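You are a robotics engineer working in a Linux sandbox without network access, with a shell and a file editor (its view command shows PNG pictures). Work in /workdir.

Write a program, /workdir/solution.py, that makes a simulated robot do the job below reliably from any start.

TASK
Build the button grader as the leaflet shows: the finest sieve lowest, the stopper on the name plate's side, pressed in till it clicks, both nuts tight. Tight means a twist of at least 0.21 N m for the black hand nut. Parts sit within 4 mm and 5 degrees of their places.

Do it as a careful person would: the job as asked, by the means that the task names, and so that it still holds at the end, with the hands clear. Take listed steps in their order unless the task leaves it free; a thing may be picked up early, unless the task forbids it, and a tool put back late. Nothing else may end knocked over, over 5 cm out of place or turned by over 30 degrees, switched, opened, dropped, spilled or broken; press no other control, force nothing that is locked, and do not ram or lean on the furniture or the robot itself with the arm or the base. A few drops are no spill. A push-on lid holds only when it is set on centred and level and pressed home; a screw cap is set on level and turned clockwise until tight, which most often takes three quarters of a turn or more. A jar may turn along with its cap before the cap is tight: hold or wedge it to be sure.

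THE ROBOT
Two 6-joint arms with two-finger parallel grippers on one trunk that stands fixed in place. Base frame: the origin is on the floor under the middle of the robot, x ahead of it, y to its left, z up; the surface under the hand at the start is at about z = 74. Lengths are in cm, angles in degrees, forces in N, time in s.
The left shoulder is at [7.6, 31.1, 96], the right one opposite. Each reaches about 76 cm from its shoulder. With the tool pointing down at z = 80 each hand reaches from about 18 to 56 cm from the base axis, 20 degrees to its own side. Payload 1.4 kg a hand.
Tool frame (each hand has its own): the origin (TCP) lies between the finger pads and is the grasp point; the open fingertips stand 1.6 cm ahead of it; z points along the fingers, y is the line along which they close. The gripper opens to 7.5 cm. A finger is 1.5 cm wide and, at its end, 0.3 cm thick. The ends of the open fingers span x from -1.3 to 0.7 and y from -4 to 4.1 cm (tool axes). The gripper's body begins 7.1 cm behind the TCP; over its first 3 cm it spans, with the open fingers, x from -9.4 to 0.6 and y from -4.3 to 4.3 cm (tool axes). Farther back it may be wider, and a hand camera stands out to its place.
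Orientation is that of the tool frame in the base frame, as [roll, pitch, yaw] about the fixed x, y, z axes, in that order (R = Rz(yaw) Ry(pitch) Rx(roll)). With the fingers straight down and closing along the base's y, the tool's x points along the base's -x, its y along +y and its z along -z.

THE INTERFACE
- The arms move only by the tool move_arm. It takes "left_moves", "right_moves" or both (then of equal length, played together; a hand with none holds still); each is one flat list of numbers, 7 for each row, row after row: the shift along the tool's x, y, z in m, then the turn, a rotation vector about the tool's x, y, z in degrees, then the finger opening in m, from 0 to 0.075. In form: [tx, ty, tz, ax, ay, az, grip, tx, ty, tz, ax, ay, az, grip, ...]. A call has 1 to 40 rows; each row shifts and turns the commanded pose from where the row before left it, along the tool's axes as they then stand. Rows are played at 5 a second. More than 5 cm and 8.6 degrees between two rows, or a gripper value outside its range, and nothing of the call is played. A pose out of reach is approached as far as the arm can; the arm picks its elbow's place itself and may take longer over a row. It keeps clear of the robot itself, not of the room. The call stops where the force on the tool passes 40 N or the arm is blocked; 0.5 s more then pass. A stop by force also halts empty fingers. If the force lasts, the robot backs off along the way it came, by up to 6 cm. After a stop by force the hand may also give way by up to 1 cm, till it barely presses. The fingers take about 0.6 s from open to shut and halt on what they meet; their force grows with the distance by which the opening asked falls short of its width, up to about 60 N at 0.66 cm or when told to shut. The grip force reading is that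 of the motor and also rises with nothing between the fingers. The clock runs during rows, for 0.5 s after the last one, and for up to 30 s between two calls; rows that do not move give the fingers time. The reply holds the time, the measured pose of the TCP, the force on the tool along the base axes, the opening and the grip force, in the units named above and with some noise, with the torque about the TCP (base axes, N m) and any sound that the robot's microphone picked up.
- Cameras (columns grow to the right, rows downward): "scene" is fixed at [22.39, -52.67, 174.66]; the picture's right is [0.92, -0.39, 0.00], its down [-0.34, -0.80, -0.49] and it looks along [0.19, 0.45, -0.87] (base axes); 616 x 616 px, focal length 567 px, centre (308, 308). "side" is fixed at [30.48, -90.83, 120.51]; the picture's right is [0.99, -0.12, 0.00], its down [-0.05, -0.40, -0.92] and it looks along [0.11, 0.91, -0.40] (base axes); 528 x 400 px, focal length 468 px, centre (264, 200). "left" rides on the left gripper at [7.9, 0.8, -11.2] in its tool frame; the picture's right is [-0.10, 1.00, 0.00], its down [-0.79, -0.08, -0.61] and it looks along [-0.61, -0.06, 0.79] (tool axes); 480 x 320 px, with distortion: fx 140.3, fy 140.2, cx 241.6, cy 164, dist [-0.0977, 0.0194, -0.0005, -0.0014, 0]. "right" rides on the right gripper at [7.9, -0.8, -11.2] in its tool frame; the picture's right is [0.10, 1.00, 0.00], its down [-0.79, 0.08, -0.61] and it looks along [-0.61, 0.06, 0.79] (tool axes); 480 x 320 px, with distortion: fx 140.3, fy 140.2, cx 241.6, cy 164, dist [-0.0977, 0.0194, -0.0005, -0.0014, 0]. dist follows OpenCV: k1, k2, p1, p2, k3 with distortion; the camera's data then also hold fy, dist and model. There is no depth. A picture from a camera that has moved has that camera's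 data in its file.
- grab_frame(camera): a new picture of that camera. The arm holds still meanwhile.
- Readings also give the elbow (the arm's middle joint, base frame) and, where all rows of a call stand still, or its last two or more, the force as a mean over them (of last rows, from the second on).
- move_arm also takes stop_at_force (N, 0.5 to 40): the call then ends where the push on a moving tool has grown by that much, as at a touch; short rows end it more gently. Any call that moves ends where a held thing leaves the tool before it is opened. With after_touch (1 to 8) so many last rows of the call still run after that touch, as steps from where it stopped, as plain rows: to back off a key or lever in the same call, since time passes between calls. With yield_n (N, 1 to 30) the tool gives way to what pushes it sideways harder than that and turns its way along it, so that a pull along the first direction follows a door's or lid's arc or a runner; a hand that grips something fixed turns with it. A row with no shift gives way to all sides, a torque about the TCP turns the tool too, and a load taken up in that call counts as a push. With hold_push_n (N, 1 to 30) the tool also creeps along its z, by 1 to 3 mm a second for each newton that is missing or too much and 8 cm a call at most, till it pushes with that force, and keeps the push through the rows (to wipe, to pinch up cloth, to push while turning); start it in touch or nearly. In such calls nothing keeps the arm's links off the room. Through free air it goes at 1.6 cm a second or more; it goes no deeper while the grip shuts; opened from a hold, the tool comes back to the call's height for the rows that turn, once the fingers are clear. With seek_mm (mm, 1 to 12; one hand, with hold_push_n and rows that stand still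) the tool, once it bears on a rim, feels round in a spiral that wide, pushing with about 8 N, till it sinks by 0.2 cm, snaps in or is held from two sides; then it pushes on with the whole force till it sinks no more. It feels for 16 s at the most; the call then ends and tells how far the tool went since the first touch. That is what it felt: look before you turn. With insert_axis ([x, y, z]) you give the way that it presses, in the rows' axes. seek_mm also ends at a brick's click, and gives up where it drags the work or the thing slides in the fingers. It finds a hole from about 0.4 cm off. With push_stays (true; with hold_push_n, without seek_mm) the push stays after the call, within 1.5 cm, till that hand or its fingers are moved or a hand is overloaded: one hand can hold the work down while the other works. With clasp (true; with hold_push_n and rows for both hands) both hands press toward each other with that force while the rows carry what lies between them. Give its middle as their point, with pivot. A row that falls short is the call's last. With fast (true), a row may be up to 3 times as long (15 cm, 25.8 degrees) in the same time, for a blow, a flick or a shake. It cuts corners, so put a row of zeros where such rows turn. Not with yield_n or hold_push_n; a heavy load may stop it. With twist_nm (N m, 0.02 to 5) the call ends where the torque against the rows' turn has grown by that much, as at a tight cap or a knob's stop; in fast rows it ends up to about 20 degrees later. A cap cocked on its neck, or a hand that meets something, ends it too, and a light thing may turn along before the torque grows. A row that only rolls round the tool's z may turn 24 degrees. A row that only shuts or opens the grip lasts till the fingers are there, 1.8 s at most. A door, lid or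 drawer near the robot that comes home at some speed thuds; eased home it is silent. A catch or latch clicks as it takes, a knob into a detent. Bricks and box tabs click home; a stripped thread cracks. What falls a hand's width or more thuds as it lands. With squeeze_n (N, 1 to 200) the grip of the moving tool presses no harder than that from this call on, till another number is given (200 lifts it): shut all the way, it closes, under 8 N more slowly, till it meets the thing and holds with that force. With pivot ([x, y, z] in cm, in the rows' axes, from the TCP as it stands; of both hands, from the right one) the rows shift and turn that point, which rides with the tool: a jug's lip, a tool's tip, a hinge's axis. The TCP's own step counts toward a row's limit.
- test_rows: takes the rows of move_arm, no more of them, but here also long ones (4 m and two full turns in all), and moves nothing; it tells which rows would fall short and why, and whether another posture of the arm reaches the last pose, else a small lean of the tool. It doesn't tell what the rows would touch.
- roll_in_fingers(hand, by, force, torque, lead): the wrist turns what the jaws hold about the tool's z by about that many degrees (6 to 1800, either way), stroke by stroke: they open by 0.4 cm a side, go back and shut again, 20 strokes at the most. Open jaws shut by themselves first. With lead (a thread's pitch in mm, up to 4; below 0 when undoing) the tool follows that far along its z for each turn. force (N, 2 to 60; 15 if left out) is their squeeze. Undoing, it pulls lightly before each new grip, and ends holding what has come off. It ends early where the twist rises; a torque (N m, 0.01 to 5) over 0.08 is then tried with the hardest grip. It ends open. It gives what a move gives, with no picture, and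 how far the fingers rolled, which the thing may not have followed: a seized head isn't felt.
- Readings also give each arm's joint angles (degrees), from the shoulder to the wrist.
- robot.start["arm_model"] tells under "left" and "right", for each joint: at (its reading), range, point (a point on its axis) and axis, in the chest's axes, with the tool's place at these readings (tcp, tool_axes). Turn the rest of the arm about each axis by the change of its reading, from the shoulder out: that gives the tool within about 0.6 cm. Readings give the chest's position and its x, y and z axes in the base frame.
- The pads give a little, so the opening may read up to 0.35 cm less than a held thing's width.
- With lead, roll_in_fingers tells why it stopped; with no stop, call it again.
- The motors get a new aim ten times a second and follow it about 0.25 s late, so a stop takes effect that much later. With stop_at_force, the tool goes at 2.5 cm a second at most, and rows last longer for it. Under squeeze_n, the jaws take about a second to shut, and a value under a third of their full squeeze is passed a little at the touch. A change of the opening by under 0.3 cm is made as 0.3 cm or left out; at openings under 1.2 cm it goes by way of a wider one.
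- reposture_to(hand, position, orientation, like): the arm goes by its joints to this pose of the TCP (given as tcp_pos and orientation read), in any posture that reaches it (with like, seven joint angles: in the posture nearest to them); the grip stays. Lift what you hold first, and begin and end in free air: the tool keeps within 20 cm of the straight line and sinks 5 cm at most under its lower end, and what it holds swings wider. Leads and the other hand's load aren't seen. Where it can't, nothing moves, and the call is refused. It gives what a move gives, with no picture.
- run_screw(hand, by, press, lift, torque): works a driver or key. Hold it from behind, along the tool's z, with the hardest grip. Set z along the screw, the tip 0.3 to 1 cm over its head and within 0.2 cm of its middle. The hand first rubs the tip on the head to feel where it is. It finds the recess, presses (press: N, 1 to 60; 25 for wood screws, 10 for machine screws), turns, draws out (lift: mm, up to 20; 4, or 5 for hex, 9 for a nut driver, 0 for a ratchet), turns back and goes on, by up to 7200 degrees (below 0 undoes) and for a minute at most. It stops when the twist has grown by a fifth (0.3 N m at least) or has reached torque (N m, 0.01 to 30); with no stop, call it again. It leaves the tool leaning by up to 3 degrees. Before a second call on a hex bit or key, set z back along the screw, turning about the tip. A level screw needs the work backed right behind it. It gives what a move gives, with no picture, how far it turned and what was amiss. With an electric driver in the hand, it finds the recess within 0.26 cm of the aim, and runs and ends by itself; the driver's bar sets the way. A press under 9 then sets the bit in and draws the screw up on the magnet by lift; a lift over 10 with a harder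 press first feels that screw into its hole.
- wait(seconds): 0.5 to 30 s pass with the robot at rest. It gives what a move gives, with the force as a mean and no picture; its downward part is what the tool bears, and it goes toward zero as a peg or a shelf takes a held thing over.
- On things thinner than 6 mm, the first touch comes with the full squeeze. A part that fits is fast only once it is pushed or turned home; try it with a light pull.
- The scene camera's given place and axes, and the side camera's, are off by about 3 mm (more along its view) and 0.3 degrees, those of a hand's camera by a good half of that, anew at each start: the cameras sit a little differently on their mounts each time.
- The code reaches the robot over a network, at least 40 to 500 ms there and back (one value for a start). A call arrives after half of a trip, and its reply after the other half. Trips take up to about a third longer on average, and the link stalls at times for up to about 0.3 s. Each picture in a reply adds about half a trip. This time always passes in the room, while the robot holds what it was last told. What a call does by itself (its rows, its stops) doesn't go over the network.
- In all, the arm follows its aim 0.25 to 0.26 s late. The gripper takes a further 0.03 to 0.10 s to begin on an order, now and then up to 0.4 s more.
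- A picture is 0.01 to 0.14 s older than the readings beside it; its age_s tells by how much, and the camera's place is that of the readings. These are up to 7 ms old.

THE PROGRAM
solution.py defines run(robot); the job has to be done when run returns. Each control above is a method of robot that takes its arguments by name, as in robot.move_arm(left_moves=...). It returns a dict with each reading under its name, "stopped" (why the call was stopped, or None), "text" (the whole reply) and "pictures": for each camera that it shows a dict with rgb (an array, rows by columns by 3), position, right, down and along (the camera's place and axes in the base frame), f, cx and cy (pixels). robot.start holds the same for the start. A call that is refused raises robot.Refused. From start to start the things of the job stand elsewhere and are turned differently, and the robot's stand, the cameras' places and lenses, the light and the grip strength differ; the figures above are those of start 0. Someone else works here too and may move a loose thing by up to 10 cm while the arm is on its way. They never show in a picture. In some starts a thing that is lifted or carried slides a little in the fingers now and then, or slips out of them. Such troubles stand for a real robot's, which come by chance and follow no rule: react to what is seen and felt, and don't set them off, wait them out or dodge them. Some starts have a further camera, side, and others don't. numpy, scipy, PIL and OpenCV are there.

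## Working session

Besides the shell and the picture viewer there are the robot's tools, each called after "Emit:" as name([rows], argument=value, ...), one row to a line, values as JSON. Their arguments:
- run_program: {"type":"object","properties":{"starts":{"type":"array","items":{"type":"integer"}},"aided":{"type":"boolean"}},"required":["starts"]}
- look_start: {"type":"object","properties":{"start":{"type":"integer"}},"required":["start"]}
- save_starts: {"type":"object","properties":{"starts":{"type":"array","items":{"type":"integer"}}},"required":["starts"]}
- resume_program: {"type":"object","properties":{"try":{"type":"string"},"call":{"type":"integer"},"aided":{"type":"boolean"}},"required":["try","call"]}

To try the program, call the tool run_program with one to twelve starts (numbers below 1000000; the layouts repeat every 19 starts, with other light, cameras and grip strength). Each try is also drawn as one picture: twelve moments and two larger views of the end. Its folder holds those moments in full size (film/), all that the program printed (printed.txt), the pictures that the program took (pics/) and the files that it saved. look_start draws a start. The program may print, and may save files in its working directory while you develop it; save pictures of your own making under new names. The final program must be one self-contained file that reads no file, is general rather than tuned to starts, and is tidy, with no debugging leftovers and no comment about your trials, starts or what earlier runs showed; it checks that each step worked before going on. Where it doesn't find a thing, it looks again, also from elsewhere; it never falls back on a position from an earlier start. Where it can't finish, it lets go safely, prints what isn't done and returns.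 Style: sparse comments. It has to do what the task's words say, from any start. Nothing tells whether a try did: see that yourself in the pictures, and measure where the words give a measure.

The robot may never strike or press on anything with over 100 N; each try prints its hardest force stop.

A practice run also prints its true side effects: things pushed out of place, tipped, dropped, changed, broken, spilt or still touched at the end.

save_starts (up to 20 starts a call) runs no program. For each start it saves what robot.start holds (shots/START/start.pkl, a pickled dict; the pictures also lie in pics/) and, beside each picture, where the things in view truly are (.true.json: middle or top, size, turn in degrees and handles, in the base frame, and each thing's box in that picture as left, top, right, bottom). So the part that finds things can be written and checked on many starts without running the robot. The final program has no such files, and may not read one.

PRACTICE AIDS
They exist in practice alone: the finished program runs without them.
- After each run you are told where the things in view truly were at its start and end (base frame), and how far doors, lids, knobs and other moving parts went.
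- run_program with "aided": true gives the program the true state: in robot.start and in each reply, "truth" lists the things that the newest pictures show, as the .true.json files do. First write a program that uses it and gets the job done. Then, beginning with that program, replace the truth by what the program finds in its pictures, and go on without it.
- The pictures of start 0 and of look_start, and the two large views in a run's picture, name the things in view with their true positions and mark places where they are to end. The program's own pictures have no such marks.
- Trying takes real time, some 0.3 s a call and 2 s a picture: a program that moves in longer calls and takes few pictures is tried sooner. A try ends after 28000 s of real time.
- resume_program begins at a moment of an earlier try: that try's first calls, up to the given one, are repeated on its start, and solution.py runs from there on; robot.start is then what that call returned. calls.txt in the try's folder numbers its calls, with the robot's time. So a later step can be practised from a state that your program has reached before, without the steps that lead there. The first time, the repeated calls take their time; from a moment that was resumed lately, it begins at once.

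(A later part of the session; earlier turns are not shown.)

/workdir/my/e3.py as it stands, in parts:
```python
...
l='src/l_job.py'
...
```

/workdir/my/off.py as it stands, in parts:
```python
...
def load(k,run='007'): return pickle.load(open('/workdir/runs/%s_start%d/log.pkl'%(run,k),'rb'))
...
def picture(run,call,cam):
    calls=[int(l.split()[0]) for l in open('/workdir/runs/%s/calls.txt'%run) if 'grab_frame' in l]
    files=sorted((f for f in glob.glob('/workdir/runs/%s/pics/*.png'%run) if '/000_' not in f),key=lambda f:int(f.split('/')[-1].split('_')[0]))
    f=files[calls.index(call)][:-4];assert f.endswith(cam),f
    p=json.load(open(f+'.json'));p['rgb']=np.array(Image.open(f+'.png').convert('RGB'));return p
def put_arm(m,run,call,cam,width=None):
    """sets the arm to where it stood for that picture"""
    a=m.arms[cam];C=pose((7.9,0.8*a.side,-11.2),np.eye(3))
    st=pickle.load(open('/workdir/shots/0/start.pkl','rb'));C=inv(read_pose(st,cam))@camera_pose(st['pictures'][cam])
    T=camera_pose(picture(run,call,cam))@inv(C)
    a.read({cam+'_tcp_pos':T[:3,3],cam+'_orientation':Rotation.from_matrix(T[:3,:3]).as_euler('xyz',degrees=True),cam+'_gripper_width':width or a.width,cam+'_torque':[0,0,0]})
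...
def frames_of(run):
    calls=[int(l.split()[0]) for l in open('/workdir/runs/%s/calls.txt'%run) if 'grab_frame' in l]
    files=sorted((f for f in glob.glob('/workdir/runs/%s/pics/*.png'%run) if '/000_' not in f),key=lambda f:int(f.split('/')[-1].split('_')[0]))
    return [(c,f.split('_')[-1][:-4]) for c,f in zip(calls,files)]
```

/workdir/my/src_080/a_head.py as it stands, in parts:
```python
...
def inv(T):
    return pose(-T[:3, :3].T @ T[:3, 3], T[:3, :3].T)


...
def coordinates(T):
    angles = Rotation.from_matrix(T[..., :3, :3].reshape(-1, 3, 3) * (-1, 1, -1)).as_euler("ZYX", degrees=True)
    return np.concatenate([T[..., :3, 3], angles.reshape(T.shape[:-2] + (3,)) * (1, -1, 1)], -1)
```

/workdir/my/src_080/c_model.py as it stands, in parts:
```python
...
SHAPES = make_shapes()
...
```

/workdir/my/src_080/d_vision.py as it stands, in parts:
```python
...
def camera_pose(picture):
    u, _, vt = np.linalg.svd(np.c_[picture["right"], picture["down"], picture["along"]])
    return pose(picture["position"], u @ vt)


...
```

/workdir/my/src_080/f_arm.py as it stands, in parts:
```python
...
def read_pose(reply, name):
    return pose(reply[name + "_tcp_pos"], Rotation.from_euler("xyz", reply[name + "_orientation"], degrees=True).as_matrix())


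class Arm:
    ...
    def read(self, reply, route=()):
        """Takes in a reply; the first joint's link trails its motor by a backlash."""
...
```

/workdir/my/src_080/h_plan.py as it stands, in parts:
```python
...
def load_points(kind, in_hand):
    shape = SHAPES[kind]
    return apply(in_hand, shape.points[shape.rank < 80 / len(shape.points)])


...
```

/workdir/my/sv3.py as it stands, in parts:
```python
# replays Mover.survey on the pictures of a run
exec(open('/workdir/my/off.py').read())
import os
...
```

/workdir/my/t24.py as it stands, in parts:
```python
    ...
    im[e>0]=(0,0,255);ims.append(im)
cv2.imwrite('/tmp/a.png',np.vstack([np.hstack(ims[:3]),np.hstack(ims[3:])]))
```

```bash
cd /workdir; python3 - <<'E'
exec(open('/workdir/my/off.py').read())
run='080_start234'
F=frames_of(run);t={int(l.split()[0]):float(l.split()[1]) for l in open('/workdir/runs/%s/calls.txt'%run)}
print([(c,t[c],dict(F).get(c,'m')) for c in range(362,409)])
ims=[]
for c,cam in F:
    if 376<=c<=397 or c==408:
        p=picture(run,c,cam)
        if cam!='scene':
            st=pickle.load(open('/workdir/shots/0/start.pkl','rb'));C=inv(read_pose(st,cam))@camera_pose(st['pictures'][cam]);print(c,cam,coordinates(camera_pose(p)@inv(C)))
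        im=p['rgb'][:,:,::-1]
        im=cv2.resize(im[60:400,100:440],(400,400)) if cam=='scene' else cv2.resize(im[:,80:400],(400,400))
        im=im.copy();cv2.putText(im,'%d %s'%(c,t[c]),(5,20),0,0.6,(0,255,255),2);ims.append(im)
ims=ims[:8]
while len(ims)%4: ims.append(0*ims[0])
cv2.imwrite('/tmp/a.png',np.vstack([np.hstack(ims[i:i+4]) for i in range(0,len(ims),4)]))
E
```

```text
[(362, 663.4, 'm'), (363, 665.1, 'm'), (364, 665.3, 'left'), (365, 667.4, 'm'), (366, 667.6, 'left'), (367, 669.5, 'm'), (368, 670.6, 'm'), (369, 672.5, 'm'), (370, 673.4, 'm'), (371, 673.5, 'left'), (372, 675.7, 'm'), (373, 675.8, 'left'), (374, 686.1, 'm'), (375, 692.2, 'm'), (376, 692.4, 'left'), (377, 692.7, 'scene'), (378, 697.1, 'm'), (379, 699.2, 'm'), (380, 709.6, 'm'), (381, 712.9, 'm'), (382, 713.1, 'left'), (383, 713.4, 'scene'), (384, 715.8, 'm'), (385, 716.9, 'm'), (386, 718.4, 'm'), (387, 719.9, 'm'), (388, 721.6, 'm'), (389, 721.7, 'left'), (390, 723.7, 'm'), (391, 723.9, 'left'), (392, 728.4, 'm'), (393, 729.6, 'm'), (394, 730.5, 'm'), (395, 735.4, 'm'), (396, 735.6, 'left'), (397, 737.8, 'm'), (398, 738.0, 'left'), (399, 739.9, 'm'), (400, 741.6, 'm'), (401, 742.5, 'm'), (402, 742.7, 'left'), (403, 744.8, 'm'), (404, 745.0, 'left'), (405, 755.6, 'm'), (406, 761.1, 'm'), (407, 761.3, 'left'), (408, 761.6, 'scene')]
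376 left [ 35.97   5.07  97.55 -81.1    9.59  -1.  ]
382 left [46.48 34.39 78.23  7.32 20.52 -0.91]
389 left [46.41 35.63 79.01  9.32 26.41  1.43]
391 left [46.41 35.56 82.01  9.27 26.63  1.4 ]
396 left [45.63 35.24 80.67  8.96 14.78  2.43]
```

View /tmp/a.png

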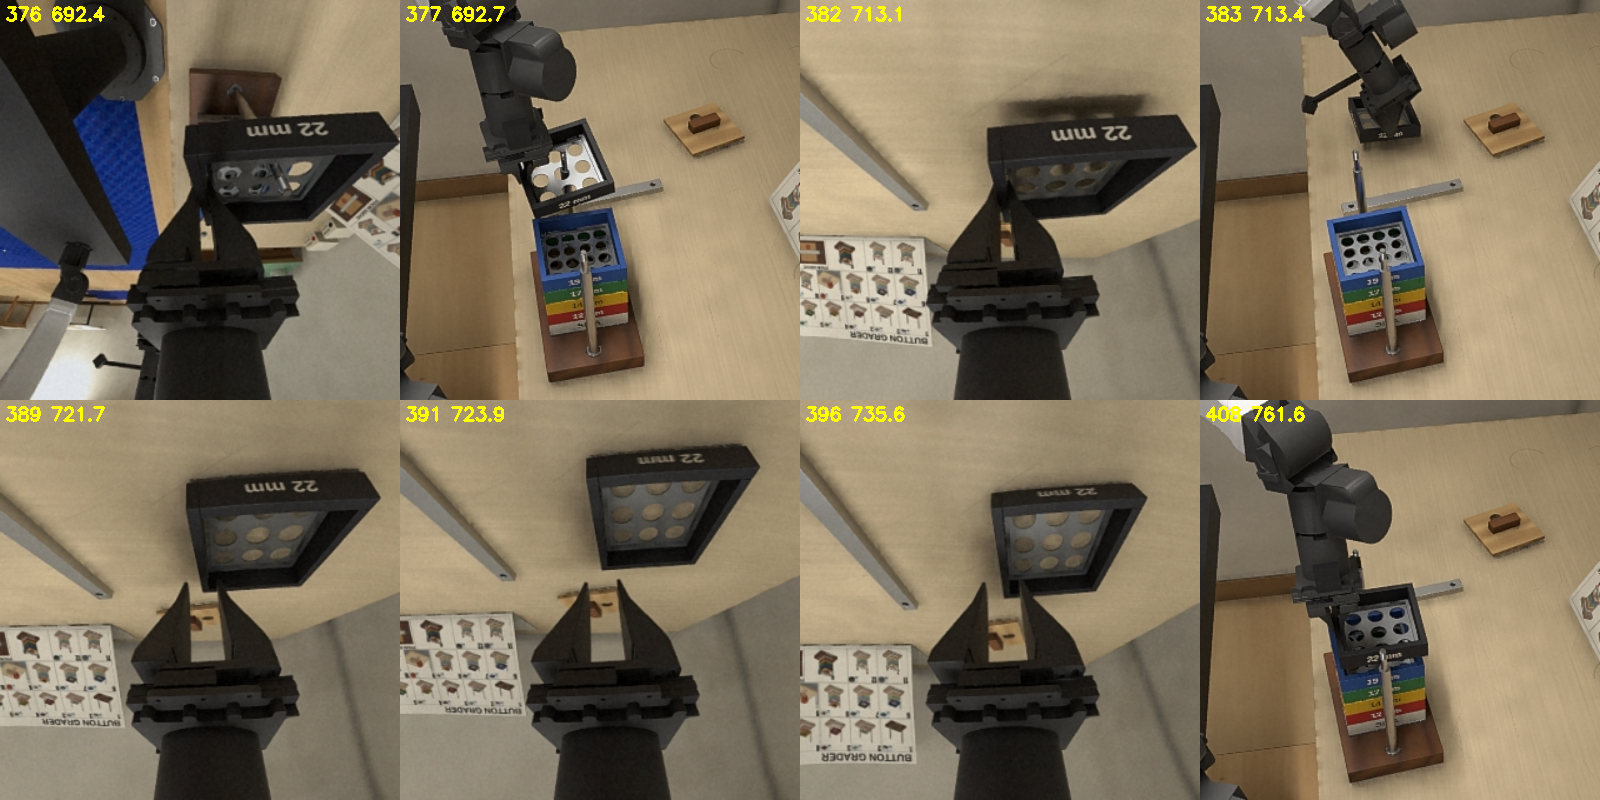

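```bash
cd /workdir; sed -n 175,230p src/h_plan.py; sed -n 1,122p src/c_model.py; export OMP_NUM_THREADS=1; python3 - <<'E'
exec(open('/workdir/my/off.py').read())
for k in ('white','black','red','lid','bar','nut'):
    P=load_points(k,np.eye(4));print(k,len(P),len(SHAPES[k].points))
    if k in('black',): print(P[np.argsort(P[:,2])].round(1).tolist())
E
```

```text
        scatter = np.vstack([near, random.permutation(np.vstack([far, close]))])
        if load is not None and effort < 2:
            scatter[:, 4:] = (start + goal)[4:] / 2
        nodes, legs = ends, []
        for end, chain in ((1, self.arm.trail), (1, [*climb(start)]), (0, [*climb(goal)])) if effort else ():
            numbers = [end, *range(len(nodes), len(nodes) + len(chain))]
            nodes, legs = np.vstack([nodes, chain]), legs + list(zip(numbers, numbers[1:]))
        nodes = np.vstack([nodes, scatter[cost_of(scatter, 1.2 - 0.2 * effort)[0] < 3 + 3 * effort][:150 + 70 * effort]])
        lengths = norm((nodes[:, None] - nodes) / scale)
        costs, checked = lengths + 5, np.zeros(lengths.shape, bool)
        for attempt in range(1200):
            for a, b in legs:
                places = np.linspace(nodes[a], nodes[b], int(lengths[a, b] / 1.2) + 3)
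                costs[a, b] = costs[b, a] = costs[a, b] + 1.2 * passing(places).sum()
                checked[a, b] = checked[b, a] = True
            total, previous = dijkstra(costs * np.where(checked, 1, 1.15 + attempt / 150), indices=0, return_predecessors=True)
            if np.isinf(total[1]):
                break
            way = [1]
            while way[-1]:
                way.append(previous[way[-1]])
            legs = [leg for leg in zip(way, way[1:]) if not checked[leg]]
            if not legs:
                return nodes[way[1:]]
        return []

    def grasp_costs(self, kind, W, rise, skews=(0,)):
        """For each family of grasps its best member on a thing at W, with the cost; a skewed grip turns the thing."""
        options, best = [grasp._replace(skew=skew, opening=min(grasp.opening + abs(skew) / 20, 7.5))
                         for grasp in grasps(kind) for skew in skews], {}
        for opening in {grasp.opening for grasp in options}:
            some = [grasp for grasp in options if grasp.opening == opening]
            T = W @ np.array([askew(grasp.T, grasp.skew) for grasp in some])
            for grasp, cost in zip(some, self.pose_costs(opening, T, over(T, rise))):
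                cost += grasp.cost + (grasp.skew / 12) ** 2
                if cost < best.get(grasp.family, (np.inf,))[0]:
                    best[grasp.family] = (cost, grasp)
        return best

    def stroke_costs(self, W, rise):
        """For each tilt the grasp from which a nut at W turns clockwise best, with the cost and the angle."""
        options, best = grasps("nut"), {}
        T = W @ np.array([grasp.T for grasp in options])
        costs = self.pose_costs(options[0].opening, T, raised(T, rise)).reshape(-1, 36)
        for steps in range(3, 12):
            worst = np.max([np.roll(costs, k, 1) for k in range(steps + 1)], 0).ravel()
            for grasp, cost in zip(options, worst + 10 * shortfall(steps, 2, 12)):
                if cost + grasp.cost < best.get(grasp.family, (np.inf,))[0]:
                    best[grasp.family] = (cost + grasp.cost, grasp, 10 * steps)
        return best

    def clear(self, kind, W):
        """Whether a thing at W would stand free on the table."""
        edges = SHAPES[kind].points[::3]
        P = apply(W, np.vstack([edges, edges[::3] / 2]))
        return self.distances(P).min() > 2.2 and lookup(self.world.table, P).min() > 2


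# ---------------------------------------------------------------- shapes of the things

# Lightness, redness and blueness against the table's: of a top face, then of a side face.
PAINTS = dict(
    table=(0, 0, 0, 0, 0, 0), white=(0.18, -0.08, 0.25, -0.26, -0.05, 0.17),
    red=(-0.52, 0.72, -0.32, -1.05, 0.9, -0.5), yellow=(-0.13, 0.09, -0.85, -0.92, 0.17, -1.4),
    green=(-0.51, -0.55, 0.09, -1.05, -0.66, 0.03), blue=(-0.46, -0.36, 1.05, -1.06, -0.47, 1.25),
    black=(-0.85, -0.06, 0.24, -1.4, -0.04, 0.17), mesh=(-0.3, -0.07, 0.23, -0.6, -0.04, 0.1),
    floor=(-0.4, -0.1, 0.29, -0.6, -0.05, 0.15), walnut=(-0.7, 0.25, -0.24, -1.12, 0.26, -0.38),
    pine=(-0.17, 0.12, -0.29, -0.5, 0.13, -0.33), handle=(-0.63, 0.3, -0.4, -1.2, 0.34, -0.6),
    frame=(-0.25, -0.06, 0.27, -0.7, 0.03, 0.1), rod=(-0.3, -0.05, 0.17, -0.48, 0.04, -0.02),
    bar=(0.1, -0.1, 0.32, -0.29, -0.02, 0.08), hole=(-0.7, -0.03, 0.1, -0.7, -0.03, 0.1),
    rubber=(-0.25, -0.09, 0.29, -0.68, -0.03, 0.1), orange=(-0.39, 0.64, -0.7, -0.97, 0.7, -0.95),
    brass=(-0.3, 0.08, -0.55, -0.7, 0.15, -0.8), plate=(-0.3, 0.02, -0.03, -0.3, 0.02, -0.03),
    nut=(-0.85, -0.04, 0.13, -1.3, -0.02, 0.08), robot=(-1.0, -0.05, 0.2, -1.2, -0.05, 0.2))
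PAINT = {name: k for k, name in enumerate(PAINTS)}
TOP_TONE, SIDE_TONE = np.split(np.array(list(PAINTS.values())), 2, 1)
SHINY = np.isin(list(PAINTS), ("mesh", "frame", "rod", "bar", "hole", "brass", "plate"))
TONE_SPREAD = np.c_[0.27 + 0.15 * SHINY, (0.05, 0.07) + 0.25 * np.abs(TOP_TONE[:, 1:]) + (0.03, 0.1) * np.abs(TOP_TONE[:, :1])]
TONE_SPREAD[PAINT["nut"]] = (0.42, 0.1, 0.25)

TRAYS = ("white", "red", "yellow", "green", "blue", "black")
NESTING = TRAYS + ("lid",)
KIT = dict(dict.fromkeys(TRAYS[1:] + ("base", "white", "lid", "bar", "stopper"), 1), nut=2, buffer=2)
ROD_X, ROD_SHOULDER, ROD_TOP = 9.2, 21.5, 24.7
PITCH, DECK, HOLE_Y = 2.5, 3.2, -3.0


def box(x, y, heights, paint, at=(0, 0)):
    return np.array([[-x, -y], [x, -y], [x, y], [-x, y]], float) + at, heights, paint


def disc(r, heights, paint, at=(0, 0)):
    a = np.arange(24) * np.pi / 12
    return np.c_[np.cos(a), np.sin(a)] * r * 1.005 + at, heights, paint


def walls(heights, paint):
    return [box(5.69, 0.4, heights, paint, (0, s * 5.29)) for s in (1, -1)] + \
           [box(0.4, 5.69, heights, paint, (s * 5.29, 0)) for s in (1, -1)]


def slab(xs, ys, zs):
    return list(itertools.product(xs, ys, zs))


class Shape:
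    """Convex solids for casting rays, and points along their edges."""

    def __init__(self, prisms=(), hulls=()):
        self.solids, corners, edges = [], [], []
        for outline, (low, high), paint in prisms:
            following = np.roll(outline, -1, 0)
            along = unit(following - outline)
            normal = np.c_[along[:, 1], -along[:, 0], 0 * along[:, 0]]
            offsets = np.r_[(normal[:, :2] * outline).sum(1), high, -low]
            self.solids.append((np.vstack([normal, UP, -UP]), offsets, PAINT[paint]))
            for j, (a, b) in enumerate(zip(outline, following)):
                corners += [(*a, low), (*a, high)]
                edges.append((np.r_[a, high], np.r_[b, high], normal[j], UP))
                if high - low > 0.05:
                    edges.append((np.r_[a, low], np.r_[b, low], normal[j], -UP))
                    edges.append((np.r_[a, low], np.r_[a, high], normal[j], normal[j - 1]))
        for points in hulls:
            planes = np.unique(ConvexHull(points).equations.round(4), axis=0)
            self.solids.append((planes[:, :3], -planes[:, 3], PAINT["robot"]))
            corners += list(points)
        rows = []
        for a, b, one, other in edges:
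            count = int(np.ceil(norm(b - a) / 0.3))
            rows += [np.r_[a + (b - a) * (j + 0.5) / count, (b - a) / count, one, other] for j in range(count)]
        self.points, self.steps, self.face_a, self.face_b = np.split(np.reshape(rows, (-1, 12)), 4, 1)
        self.rank = np.arange(len(rows)) * 0.618034 % 1
        self.low, self.high = np.min(corners, 0), np.max(corners, 0)
        self.middle = (self.low + self.high) / 2
        self.radius = norm(corners - self.middle).max()


def make_shapes():
    rods = [disc(r, heights, paint, (s * ROD_X, 0)) for s in (1, -1) for r, heights, paint in (
        (1.03, (DECK, 3.67), "frame"), (0.68, (DECK, ROD_SHOULDER), "rod"), (0.38, (ROD_SHOULDER, ROD_TOP), "rod"))]
    parts = {kind: walls((0.5, 3.0), kind) + [box(4.89, 4.89, (0, 0.85), "floor" if kind == "white" else "mesh")]
             for kind in TRAYS}
    parts.update(
        base=[box(11.47, 6.97, (0.35, DECK), "walnut"), box(5.55, 0.01, (0.76, 2.77), "plate", (0, -6.98))]
        + walls((DECK, 3.8), "frame") + rods,
        lid=[box(5.7, 5.7, (0.5, 1.35), "pine"), box(2.95, 1.04, (1.35, 3.0), "handle"),
             disc(1.2, (1.35, 1.36), "hole", (0, HOLE_Y))],
        bar=[box(10.79, 1.09, (0, 1.2), "bar")] + [disc(0.45, (1.2, 1.21), "hole", (s * ROD_X, 0)) for s in (1, -1)],
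        buffer=[disc(1.08, (0, 1.0), "rubber"), disc(0.45, (1.0, 1.01), "hole")],
        nut=[disc(1.46, (0.6, 1.6), "nut"), disc(0.78, (1.6, 1.61), "brass"), disc(0.38, (1.6, 1.62), "nut")],
        stopper=[disc(1.48, (0.8, 2.02), "orange"), disc(1.07, (0, 0.8), "orange")])
    return {kind: Shape(prisms) for kind, prisms in parts.items()}


SHAPES = make_shapes()

# Upright blocks that stand for the things as obstacles: x, half length, half width, rounding, bottom, top.
BLOCKS = dict({kind: [(0, 5.7, 5.7, 0, 0, 3.0)] for kind in TRAYS},
              base=[(0, 11.5, 7, 0, 0, 3.8)] + [(s * ROD_X, 0, 0, r, 0, top) for s in (1, -1)
                                                for r, top in ((0.7, ROD_SHOULDER), (0.4, ROD_TOP))],
              lid=[(0, 5.7, 5.7, 0, 0, 1.4), (0, 3, 1.05, 0, 0, 3.1)], bar=[(0, 10.8, 1.1, 0, 0, 1.2)],
              handle=[(0, 3, 1.05, 0, 0, 3.1)],
              buffer=[(0, 0, 0, 1.1, 0, 1.0)], nut=[(0, 0, 0, 1.5, 0, 1.6)], stopper=[(0, 0, 0, 1.5, 0, 2.2)])


@functools.lru_cache(None)
def gripper_shape(width):
    finger = ((0.8, -0.1, 1.7), (-1.4, -0.1, 1.7), (0.8, 0.4, 1.7), (-1.4, 0.4, 1.7), (0.9, -0.1, -7), (0.9, 2.4, -7),
              (0.9, 2.2, -5.2), (-9.4, -0.1, -5), (-9.4, 1.5, -5), (-9.4, -0.1, -7), (-9.4, 2, -7))
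    return Shape(hulls=[[(x, s * (width / 2 + y), z) for x, y, z in finger] for s in (1, -1)]
                 + [slab((0.9, -9.4), (-4.6, 4.6), (-6.2, -10)), slab((-1.2, -7.6), (-3.2, 3.2), (-10, -25))])


# The upper arm, the forearm and the wrist, as they hide things from a camera.
LIMBS = (Shape(hulls=[slab((-3.5, 3.5), (-4, 4), (0, 26))]),
         Shape(hulls=[slab((-4, 6), (-4.8, 4.8), (-4, 8)), slab((6, 28), (-3.5, 3.5), (2.5, 9.5))]),
         Shape(hulls=[slab((0, 11), (-3.5, 3.5), (-3, 9))]))


white 80 1076
black 80 1076
[[-1.8, -4.9, 0.0], [-4.1, -4.9, 0.0], [-4.9, 0.3, 0.0], [-4.9, -3.6, 0.0], [4.9, -2.1, 0.0], [4.9, 1.8, 0.0], [4.9, 4.1, 0.0], [2.1, -4.9, 0.0], [2.4, 4.9, 0.0], [-3.9, 4.9, 0.0], [3.4, 4.9, 0.5], [5.7, 5.3, 0.5], [-0.1, 5.7, 0.5], [3.1, -5.7, 0.5], [-2.8, 4.9, 0.5], [-4.0, 5.7, 0.5], [4.9, 1.0, 0.5], [5.7, 2.2, 0.5], [4.9, -5.2, 0.5], [-4.9, 1.9, 0.5], [-5.7, -2.5, 0.5], [-5.7, 1.3, 0.5], [-5.7, -4.9, 0.5], [-4.9, -4.3, 0.5], [0.1, -4.9, 0.5], [5.0, -5.7, 0.5], [-5.7, -5.6, 0.5], [-3.7, -4.9, 0.5], [5.7, -4.0, 0.5], [5.7, -1.6, 0.5], [0.7, -5.7, 0.5], [-3.1, -5.7, 0.5], [4.9, 4.9, 0.5], [-5.7, 5.7, 0.6], [-4.9, -5.7, 0.6], [-4.9, 3.0, 0.8], [4.9, 1.5, 0.8], [4.9, -2.4, 0.8], [4.9, -4.7, 0.8], [2.7, 4.9, 0.8], [-4.9, 0.6, 0.8], [-4.9, -3.3, 0.8], [-3.6, 4.9, 0.8], [1.8, -4.9, 0.8], [-4.4, -4.9, 0.8], [5.7, -5.7, 0.9], [5.7, 5.7, 1.2], [-5.7, -5.7, 1.8], [-5.7, -5.7, 1.8], [-5.7, 4.9, 2.0], [4.9, -5.7, 2.0], [-4.9, 5.7, 2.3], [5.7, 5.7, 2.6], [-4.9, -5.7, 2.9], [-1.9, -5.7, 3.0], [1.9, -5.7, 3.0], [-5.5, 4.9, 3.0], [-1.6, 4.9, 3.0], [2.2, 4.9, 3.0], [4.6, 4.9, 3.0], [-5.2, 5.7, 3.0], [-1.3, 5.7, 3.0], [1.0, 5.7, 3.0], [4.9, 5.7, 3.0], [-5.7, -3.7, 3.0], [-4.9, 3.1, 3.0], [-4.9, 0.7, 3.0], [-5.7, 0.1, 3.0], [4.9, -0.1, 3.0], [4.9, -4.0, 3.0],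 [-5.0, -5.7, 3.0], [-4.9, -3.1, 3.0], [5.7, 3.4, 3.0], [5.6, 5.7, 3.0], [5.7, -2.8, 3.0], [4.3, -5.7, 3.0], [5.2, -4.9, 3.0], [-4.9, -4.9, 3.0], [1.3, -4.9, 3.0], [-1.0, -4.9, 3.0]]
red 80 1076
lid 81 496
bar 80 384
nut 81 240
```

```bash
cd /workdir; ls; cat my/final.sh; cat mk.sh; md5sum solution.py my/final_080.py; wc -l src/*.py
```

```text
__pycache__
mk.sh
my
pics
runs
shots
solution.py
src
start0
#!/bin/sh
cat src/*.py > solution.py; awk 'length>130{print "LONG "FNR": "length}' solution.py; python3 - <<'P'
import ast,re
s=open('solution.py').read();t=ast.parse(s);names=set()
for n in ast.walk(t):
    if isinstance(n,(ast.FunctionDef,ast.ClassDef)): names.add(n.name)
for n in t.body:
    if isinstance(n,ast.Assign):
        names|={y.id for x in n.targets for y in ast.walk(x) if isinstance(y,ast.Name)}
print('unused',[n for n in names if len(re.findall(r'\b'+n+r'\b',s))<2],re.findall(r'open\(|pickle|truth|\.save|imwrite|environ|start ?\d+',s))
P
md5sum solution.py; cp solution.py my/final_$1.py; rm -rf my/src_$1; cp -r src my/src_$1; date
#!/bin/sh
cat src/*.py my/dev.py my/dev2.py "$@" > solution.py
86c374a835c78bb05fb9673795a5d7a5  solution.py
e4aaf99aa7898aac312d18158565faa0  my/final_080.py
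   106 src/a_head.py
    55 src/b_kin.py
   175 src/c_model.py
   252 src/d_vision.py
   100 src/e_find.py
   173 src/f_arm.py
   251 src/g_world.py
   230 src/h_plan.py
   128 src/i_moves.py
   405 src/j_parts.py
   202 src/k_base.py
   331 src/l_job.py
  2408 total
```

```bash
cd /workdir; cat src/h_plan.py
```

```text
# ---------------------------------------------------------------- planning

TRUNK = [(np.eye(4), (0, SHELF_EDGE, 43, 1.2, 79.3, SHELF_TOP + 0.8))] \
    + [(pose((0, y, 0)), (6, 0, 0, 6.5, 85, 104)) for y in (30, -30)]
# Width of the place where a thing is held, and the opening that goes round it.
WIDTHS = dict({kind: (0.8, 2.8) for kind in TRAYS}, lid=(2.1, 4.2), bar=(2.2, 4.2), buffer=(2.15, 4.0),
              nut=(2.9, 4.8), stopper=(2.95, 4.8))
Grasp = collections.namedtuple("Grasp", "T family opening width cost skew", defaults=[0])


def hold(x, y, tip, heading, tilt):
    """The tool pose whose pads meet the upright line at (x, y) and reach down to the height tip."""
    across = -0.3 + 0.016 * tilt
    drop = ((0.7 if tilt > 0 else -1.3) - across) * np.sin(np.radians(tilt))
    return tool_poses((x, y, tip + drop, heading, tilt, 0)) @ pose((-across, 0, -1.6))


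def askew(T, angle):
    return pose(T[:3, 3], rot(angle * UP) @ T[:3, :3]) if angle else T


def over(T, height):
    """Tool poses drawn up: straight, or along the fingers where these lean away from the camera."""
    T = T.copy()
    T[..., :3, 3] += height * np.where(T[..., 2:3, 0] > 0.1, T[..., :3, 2] / T[..., 2:3, 2], UP)
    return T


@functools.lru_cache(None)
def grasps(kind):
    """Ways to hold a thing; those of one family differ only by a turn that leaves the thing the same."""
    found, (width, opening) = [], WIDTHS[kind]
    for tilt in range(-30, 56, 5):
        cost = (max(abs(tilt - 12) - 8, 0) / 14) ** 2
        if kind in TRAYS:
            for way, s, quarter in itertools.product((1, -1), (-3, -1.5, 0, 1.5), range(4)):
                T = flat(0, 0, 0, 90 * quarter) @ hold(s, 5.29 * way, max(1.25, 0.07 * tilt - 1.9), 0, tilt)
                found.append(Grasp(T, (tilt, way, s), opening, width, cost + 0.1 * s * s))
        elif kind == "lid":
            for way, s in itertools.product((0, 180), (-1.5, 0, 1.5)):
                T = flat(0, 0, 0, way) @ hold(s, 0, 1.7, 0, tilt)
                found.append(Grasp(T, (tilt, way, s), opening, width, cost + 0.1 * s * s))
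            found += [Grasp(hold(0, 0, 1.7, way, tilt), (tilt, way), 7.5, 5.9, cost + 1) for way in (90, -90)]
        elif kind == "bar":
            for way, s in itertools.product((0, 180), (-4, -2, 0, 2)):
                T = flat(0, 0, 0, way) @ hold(s, 0, 0.15, 0, tilt)
                found.append(Grasp(T, (tilt, s), opening, width, cost + 0.08 * s * s))
        else:
            tip = dict(buffer=0.15, nut=0.4, stopper=1.05)[kind]
            found += [Grasp(hold(0, 0, tip, heading, tilt), tilt, opening, width, cost) for heading in range(0, 360, 10)]
    return found


def fallen_grasps(kind, lean):
    """Ways to hold a small part or the bar that lies tipped over."""
    (_, radius, top), W = SHAPES[kind].high, tipped_over(kind, lean)
    _, y, z = apply(W, (0, 0, top - 0.6))
    width, headings, shifts = (top, (0, 180), (-2, 0, 2)) if kind == "bar" else (2 * radius, (90, -90), (0,))
    tip = z if kind == "bar" else max(z - 0.7, 0.2)
    return [Grasp(inv(W) @ hold(s, y, tip, heading, tilt), tilt, width + 2, width, 0.1 * s * s)
            for s in shifts for heading in headings for tilt in range(-30, 56, 10)]


def load_points(kind, in_hand):
    shape = SHAPES[kind]
    return apply(in_hand, shape.points[shape.rank < 80 / len(shape.points)])


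def shortfall(value, need, want):
    return np.where(value < need, np.inf, np.clip((want - value) / (want - need), 0, 1) ** 2)


def slack(q):
    return np.minimum(q - LOWEST, HIGHEST - q).min(-1)


class Planner:
    """Judges the poses of one arm among the things that stand round it."""

    def __init__(self, world, arm, things=None, neighbour=True, push=0):
        self.world, self.arm, self.push = world, arm, push
        things = [thing for thing in world.things if thing.parent is not arm.hand] if things is None else things
        blocks = TRUNK + [(thing.W, block) for thing in things for block in BLOCKS[thing.kind]]
        if neighbour:
            other = world.other(arm)
            centres, radii = other.balls(other.linkage.q, other.width)
            chosen = (radii > 3) | (np.arange(len(radii)) % 3 == 0)
            blocks += [(pose(c), (0, 0, 0, r + 0.7, -r - 0.5, r + 0.5)) for c, r in zip(centres[chosen], radii[chosen])]
        self.frames = np.float32([inv(W @ pose((b[0], 0, (b[4] + b[5]) / 2))) for W, b in blocks])
        self.sizes = np.float32([(b[1], b[2], (b[5] - b[4]) / 2, b[3]) for _, b in blocks])

    def distances(self, P, chosen=slice(None)):
        frames, sizes = self.frames[chosen], self.sizes[chosen]
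        local = (np.float32(P) @ frames[:, :3, :3].reshape(-1, 3).T).reshape(len(P), -1, 3) + frames[:, :3, 3]
        x, y, z = np.moveaxis(np.abs(local) - sizes[:, :3], -1, 0)
        side = np.hypot(np.maximum(x, 0), np.maximum(y, 0)) + np.minimum(np.maximum(x, y), 0) - sizes[:, 3]
        return np.hypot(np.maximum(side, 0), np.maximum(z, 0)) + np.minimum(np.maximum(side, z), 0)

    def room(self, q, width, load=None, berth=0.0):
        """For each posture the least distance to things, to the table, and to what stands tall behind the work."""
        centres, radii = self.arm.balls(q, width, load)
        radii[:len(ARM_BALLS)] += berth
        near = self.distances(centres[:, ::7].reshape(-1, 3)).min(0) < 11
        near[0] = True
        gaps = self.distances(centres.reshape(-1, 3), near).min(1).reshape(len(q), -1) - radii
        floor = (centres[..., 2] - radii - TABLE)
        tall = np.maximum(lookup(self.world.tall, centres) - radii, floor - 28) if self.world.tall is not None else floor + 9
        return gaps.min(1), floor, tall.min(1)

    def pose_costs(self, width, *stages):
        """How awkward each of several short moves is; a stage holds one pose of each."""
        T = np.stack(stages, 1)
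        cost = np.full(len(T), np.inf)
        usable = np.flatnonzero(slack(self.arm.rough_angles(T)).min(1) > -6)
        q = self.arm.angles(T[usable])
        cost[usable] = 6 * shortfall(slack(q).min(1), 0, 14) + np.square(q[:, 0, 4:] / (55, 100)).sum(1)
        if self.push:
            cost[usable] += np.maximum(self.arm.give(q[:, 0], self.push) - 10, 0) ** 2 / 4
        eye, tip = T.mean(1)[:, :3] @ self.arm.camera.T[:, 3], T[:, 0, :3, 3]
        sight = eye[:, 0] + (tip - eye)[:, 0] * np.maximum(eye[:, 2] - SHELF_TOP, 0) / np.maximum((eye - tip)[:, 2], 0.1)
        cost += 6 * shortfall(np.where(tip[:, 2] < SHELF_TOP, sight, 99), SHELF_EDGE, SHELF_EDGE + 2)
        for failed in self.arm.failed:
            cost += 8 * np.exp(-norm((coordinates(T[:, 0]) - failed) / (4, 4, 4, 25, 15, 99)) ** 2)
        q, usable = q[np.isfinite(cost[usable])], np.flatnonzero(np.isfinite(cost))
        for k in range(0, len(usable), 60):
            gap, floor, tall = self.room(q[k:k + 60].reshape(-1, 6), width)
            floor = floor[:, :len(ARM_BALLS) + 7].min(1)
            awkward = 8 * shortfall(gap, 0.15, 1.3) + 8 * shortfall(floor, 0.3, 1.5) + 20 * shortfall(tall, -9, 2)
            cost[usable[k:k + 60]] += awkward.reshape(-1, len(stages)).max(1)
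        return cost

    def path(self, goal, width, load=None):
        """Places to pass on a clear way to the goal; they are kept, since the way in is often the way out."""
        for effort in range(4):
            places = self.search(goal, width, load, effort)
            if len(places):
                self.arm.trail = np.array([self.arm.place, *places])[::-1]
                return places
        self.arm.failed += [self.arm.place, goal]
        raise NoWay(f"no clear way for the {self.arm.name} hand")

    def search(self, goal, width, load, effort):
        """The shortest way through a random graph whose legs are checked when they are first wanted."""
        start, scale = self.arm.place, np.array([1, 1, 1, 5, 3, 2])

        def cost_of(places, need):
            q = self.arm.angles(tool_poses(places))
            gap, floor, tall = self.room(q, width, load, 1.0 - effort / 3)
            gap = np.minimum(gap, floor.min(1))
            return 6 * shortfall(gap, need, 3.0) + shortfall(slack(q), spare, 6) + 30 * shortfall(tall, -9, 3), gap

        def passing(places):
            least = np.min([0.3 * norm(places[:, :3] - end[:3]) + own for end, own in zip(ends, need)], 0)
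            return cost_of(places, np.minimum(least, 1.0 - 0.2 * effort))[0]

        def climb(place):
            """Short steps up and out of a tight place."""
            for _ in range(16):
                steps = place + random.normal(0, 0.8 * scale * (1, 1, 1, 1, 1, 0), (80, 6))
                place = steps[np.argmin(passing(steps) + passing((steps + place) / 2) - 3 * steps[:, 2])]
                yield place

        ends = np.array([goal, start])
        spare = min(0, slack(self.arm.linkage.q) - 1, max(slack(self.arm.angles(tool_poses(goal))) - 1, -3.5))
        need = np.minimum(cost_of(ends, -9)[1] - 0.15, 1.0)
        random = np.random.default_rng(effort)
        share = random.uniform(-0.1, 1.1, (260, 1)) + random.normal(0, 0.2, (260, 6))
        far = start + share * (goal - start) + random.normal((0, 0, 4, 0, 0, 0), (8, 8, 5, 15, 6, 0), (260, 6))
        near = [end + (-back * np.cos(np.radians(end[3] * turn)), -back * np.sin(np.radians(end[3] * turn)), up, 0, 0, 0)
                for end in ends for up in (0, 3, 7, 13) for back, turn in ((0, 0), (6, 0), (13, 0), (6, 1), (13, 1))]
        close = np.repeat(ends, 150 * effort, 0)
        close += random.normal((0, 0, 2, 0, 0, 0), (5, 5, 3, 12, 8, 0), close.shape) * random.uniform(0.3, 2, (len(close), 1))
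        scatter = np.vstack([near, random.permutation(np.vstack([far, close]))])
        if load is not None and effort < 2:
            scatter[:, 4:] = (start + goal)[4:] / 2
        nodes, legs = ends, []
        for end, chain in ((1, self.arm.trail), (1, [*climb(start)]), (0, [*climb(goal)])) if effort else ():
            numbers = [end, *range(len(nodes), len(nodes) + len(chain))]
            nodes, legs = np.vstack([nodes, chain]), legs + list(zip(numbers, numbers[1:]))
        nodes = np.vstack([nodes, scatter[cost_of(scatter, 1.2 - 0.2 * effort)[0] < 3 + 3 * effort][:150 + 70 * effort]])
        lengths = norm((nodes[:, None] - nodes) / scale)
        costs, checked = lengths + 5, np.zeros(lengths.shape, bool)
        for attempt in range(1200):
            for a, b in legs:
                places = np.linspace(nodes[a], nodes[b], int(lengths[a, b] / 1.2) + 3)
                costs[a, b] = costs[b, a] = costs[a, b] + 1.2 * passing(places).sum()
                checked[a, b] = checked[b, a] = True
            total, previous = dijkstra(costs * np.where(checked, 1, 1.15 + attempt / 150), indices=0, return_predecessors=True)
            if np.isinf(total[1]):
                break
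            way = [1]
            while way[-1]:
                way.append(previous[way[-1]])
            legs = [leg for leg in zip(way, way[1:]) if not checked[leg]]
            if not legs:
                return nodes[way[1:]]
        return []

    def grasp_costs(self, kind, W, rise, skews=(0,)):
        """For each family of grasps its best member on a thing at W, with the cost; a skewed grip turns the thing."""
        options, best = [grasp._replace(skew=skew, opening=min(grasp.opening + abs(skew) / 20, 7.5))
                         for grasp in grasps(kind) for skew in skews], {}
        for opening in {grasp.opening for grasp in options}:
            some = [grasp for grasp in options if grasp.opening == opening]
            T = W @ np.array([askew(grasp.T, grasp.skew) for grasp in some])
            for grasp, cost in zip(some, self.pose_costs(opening, T, over(T, rise))):
                cost += grasp.cost + (grasp.skew / 12) ** 2
                if cost < best.get(grasp.family, (np.inf,))[0]:
                    best[grasp.family] = (cost, grasp)
        return best

    def stroke_costs(self, W, rise):
        """For each tilt the grasp from which a nut at W turns clockwise best, with the cost and the angle."""
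        options, best = grasps("nut"), {}
        T = W @ np.array([grasp.T for grasp in options])
        costs = self.pose_costs(options[0].opening, T, raised(T, rise)).reshape(-1, 36)
        for steps in range(3, 12):
            worst = np.max([np.roll(costs, k, 1) for k in range(steps + 1)], 0).ravel()
            for grasp, cost in zip(options, worst + 10 * shortfall(steps, 2, 12)):
                if cost + grasp.cost < best.get(grasp.family, (np.inf,))[0]:
                    best[grasp.family] = (cost + grasp.cost, grasp, 10 * steps)
        return best

    def clear(self, kind, W):
        """Whether a thing at W would stand free on the table."""
        edges = SHAPES[kind].points[::3]
        P = apply(W, np.vstack([edges, edges[::3] / 2]))
        return self.distances(P).min() > 2.2 and lookup(self.world.table, P).min() > 2
```

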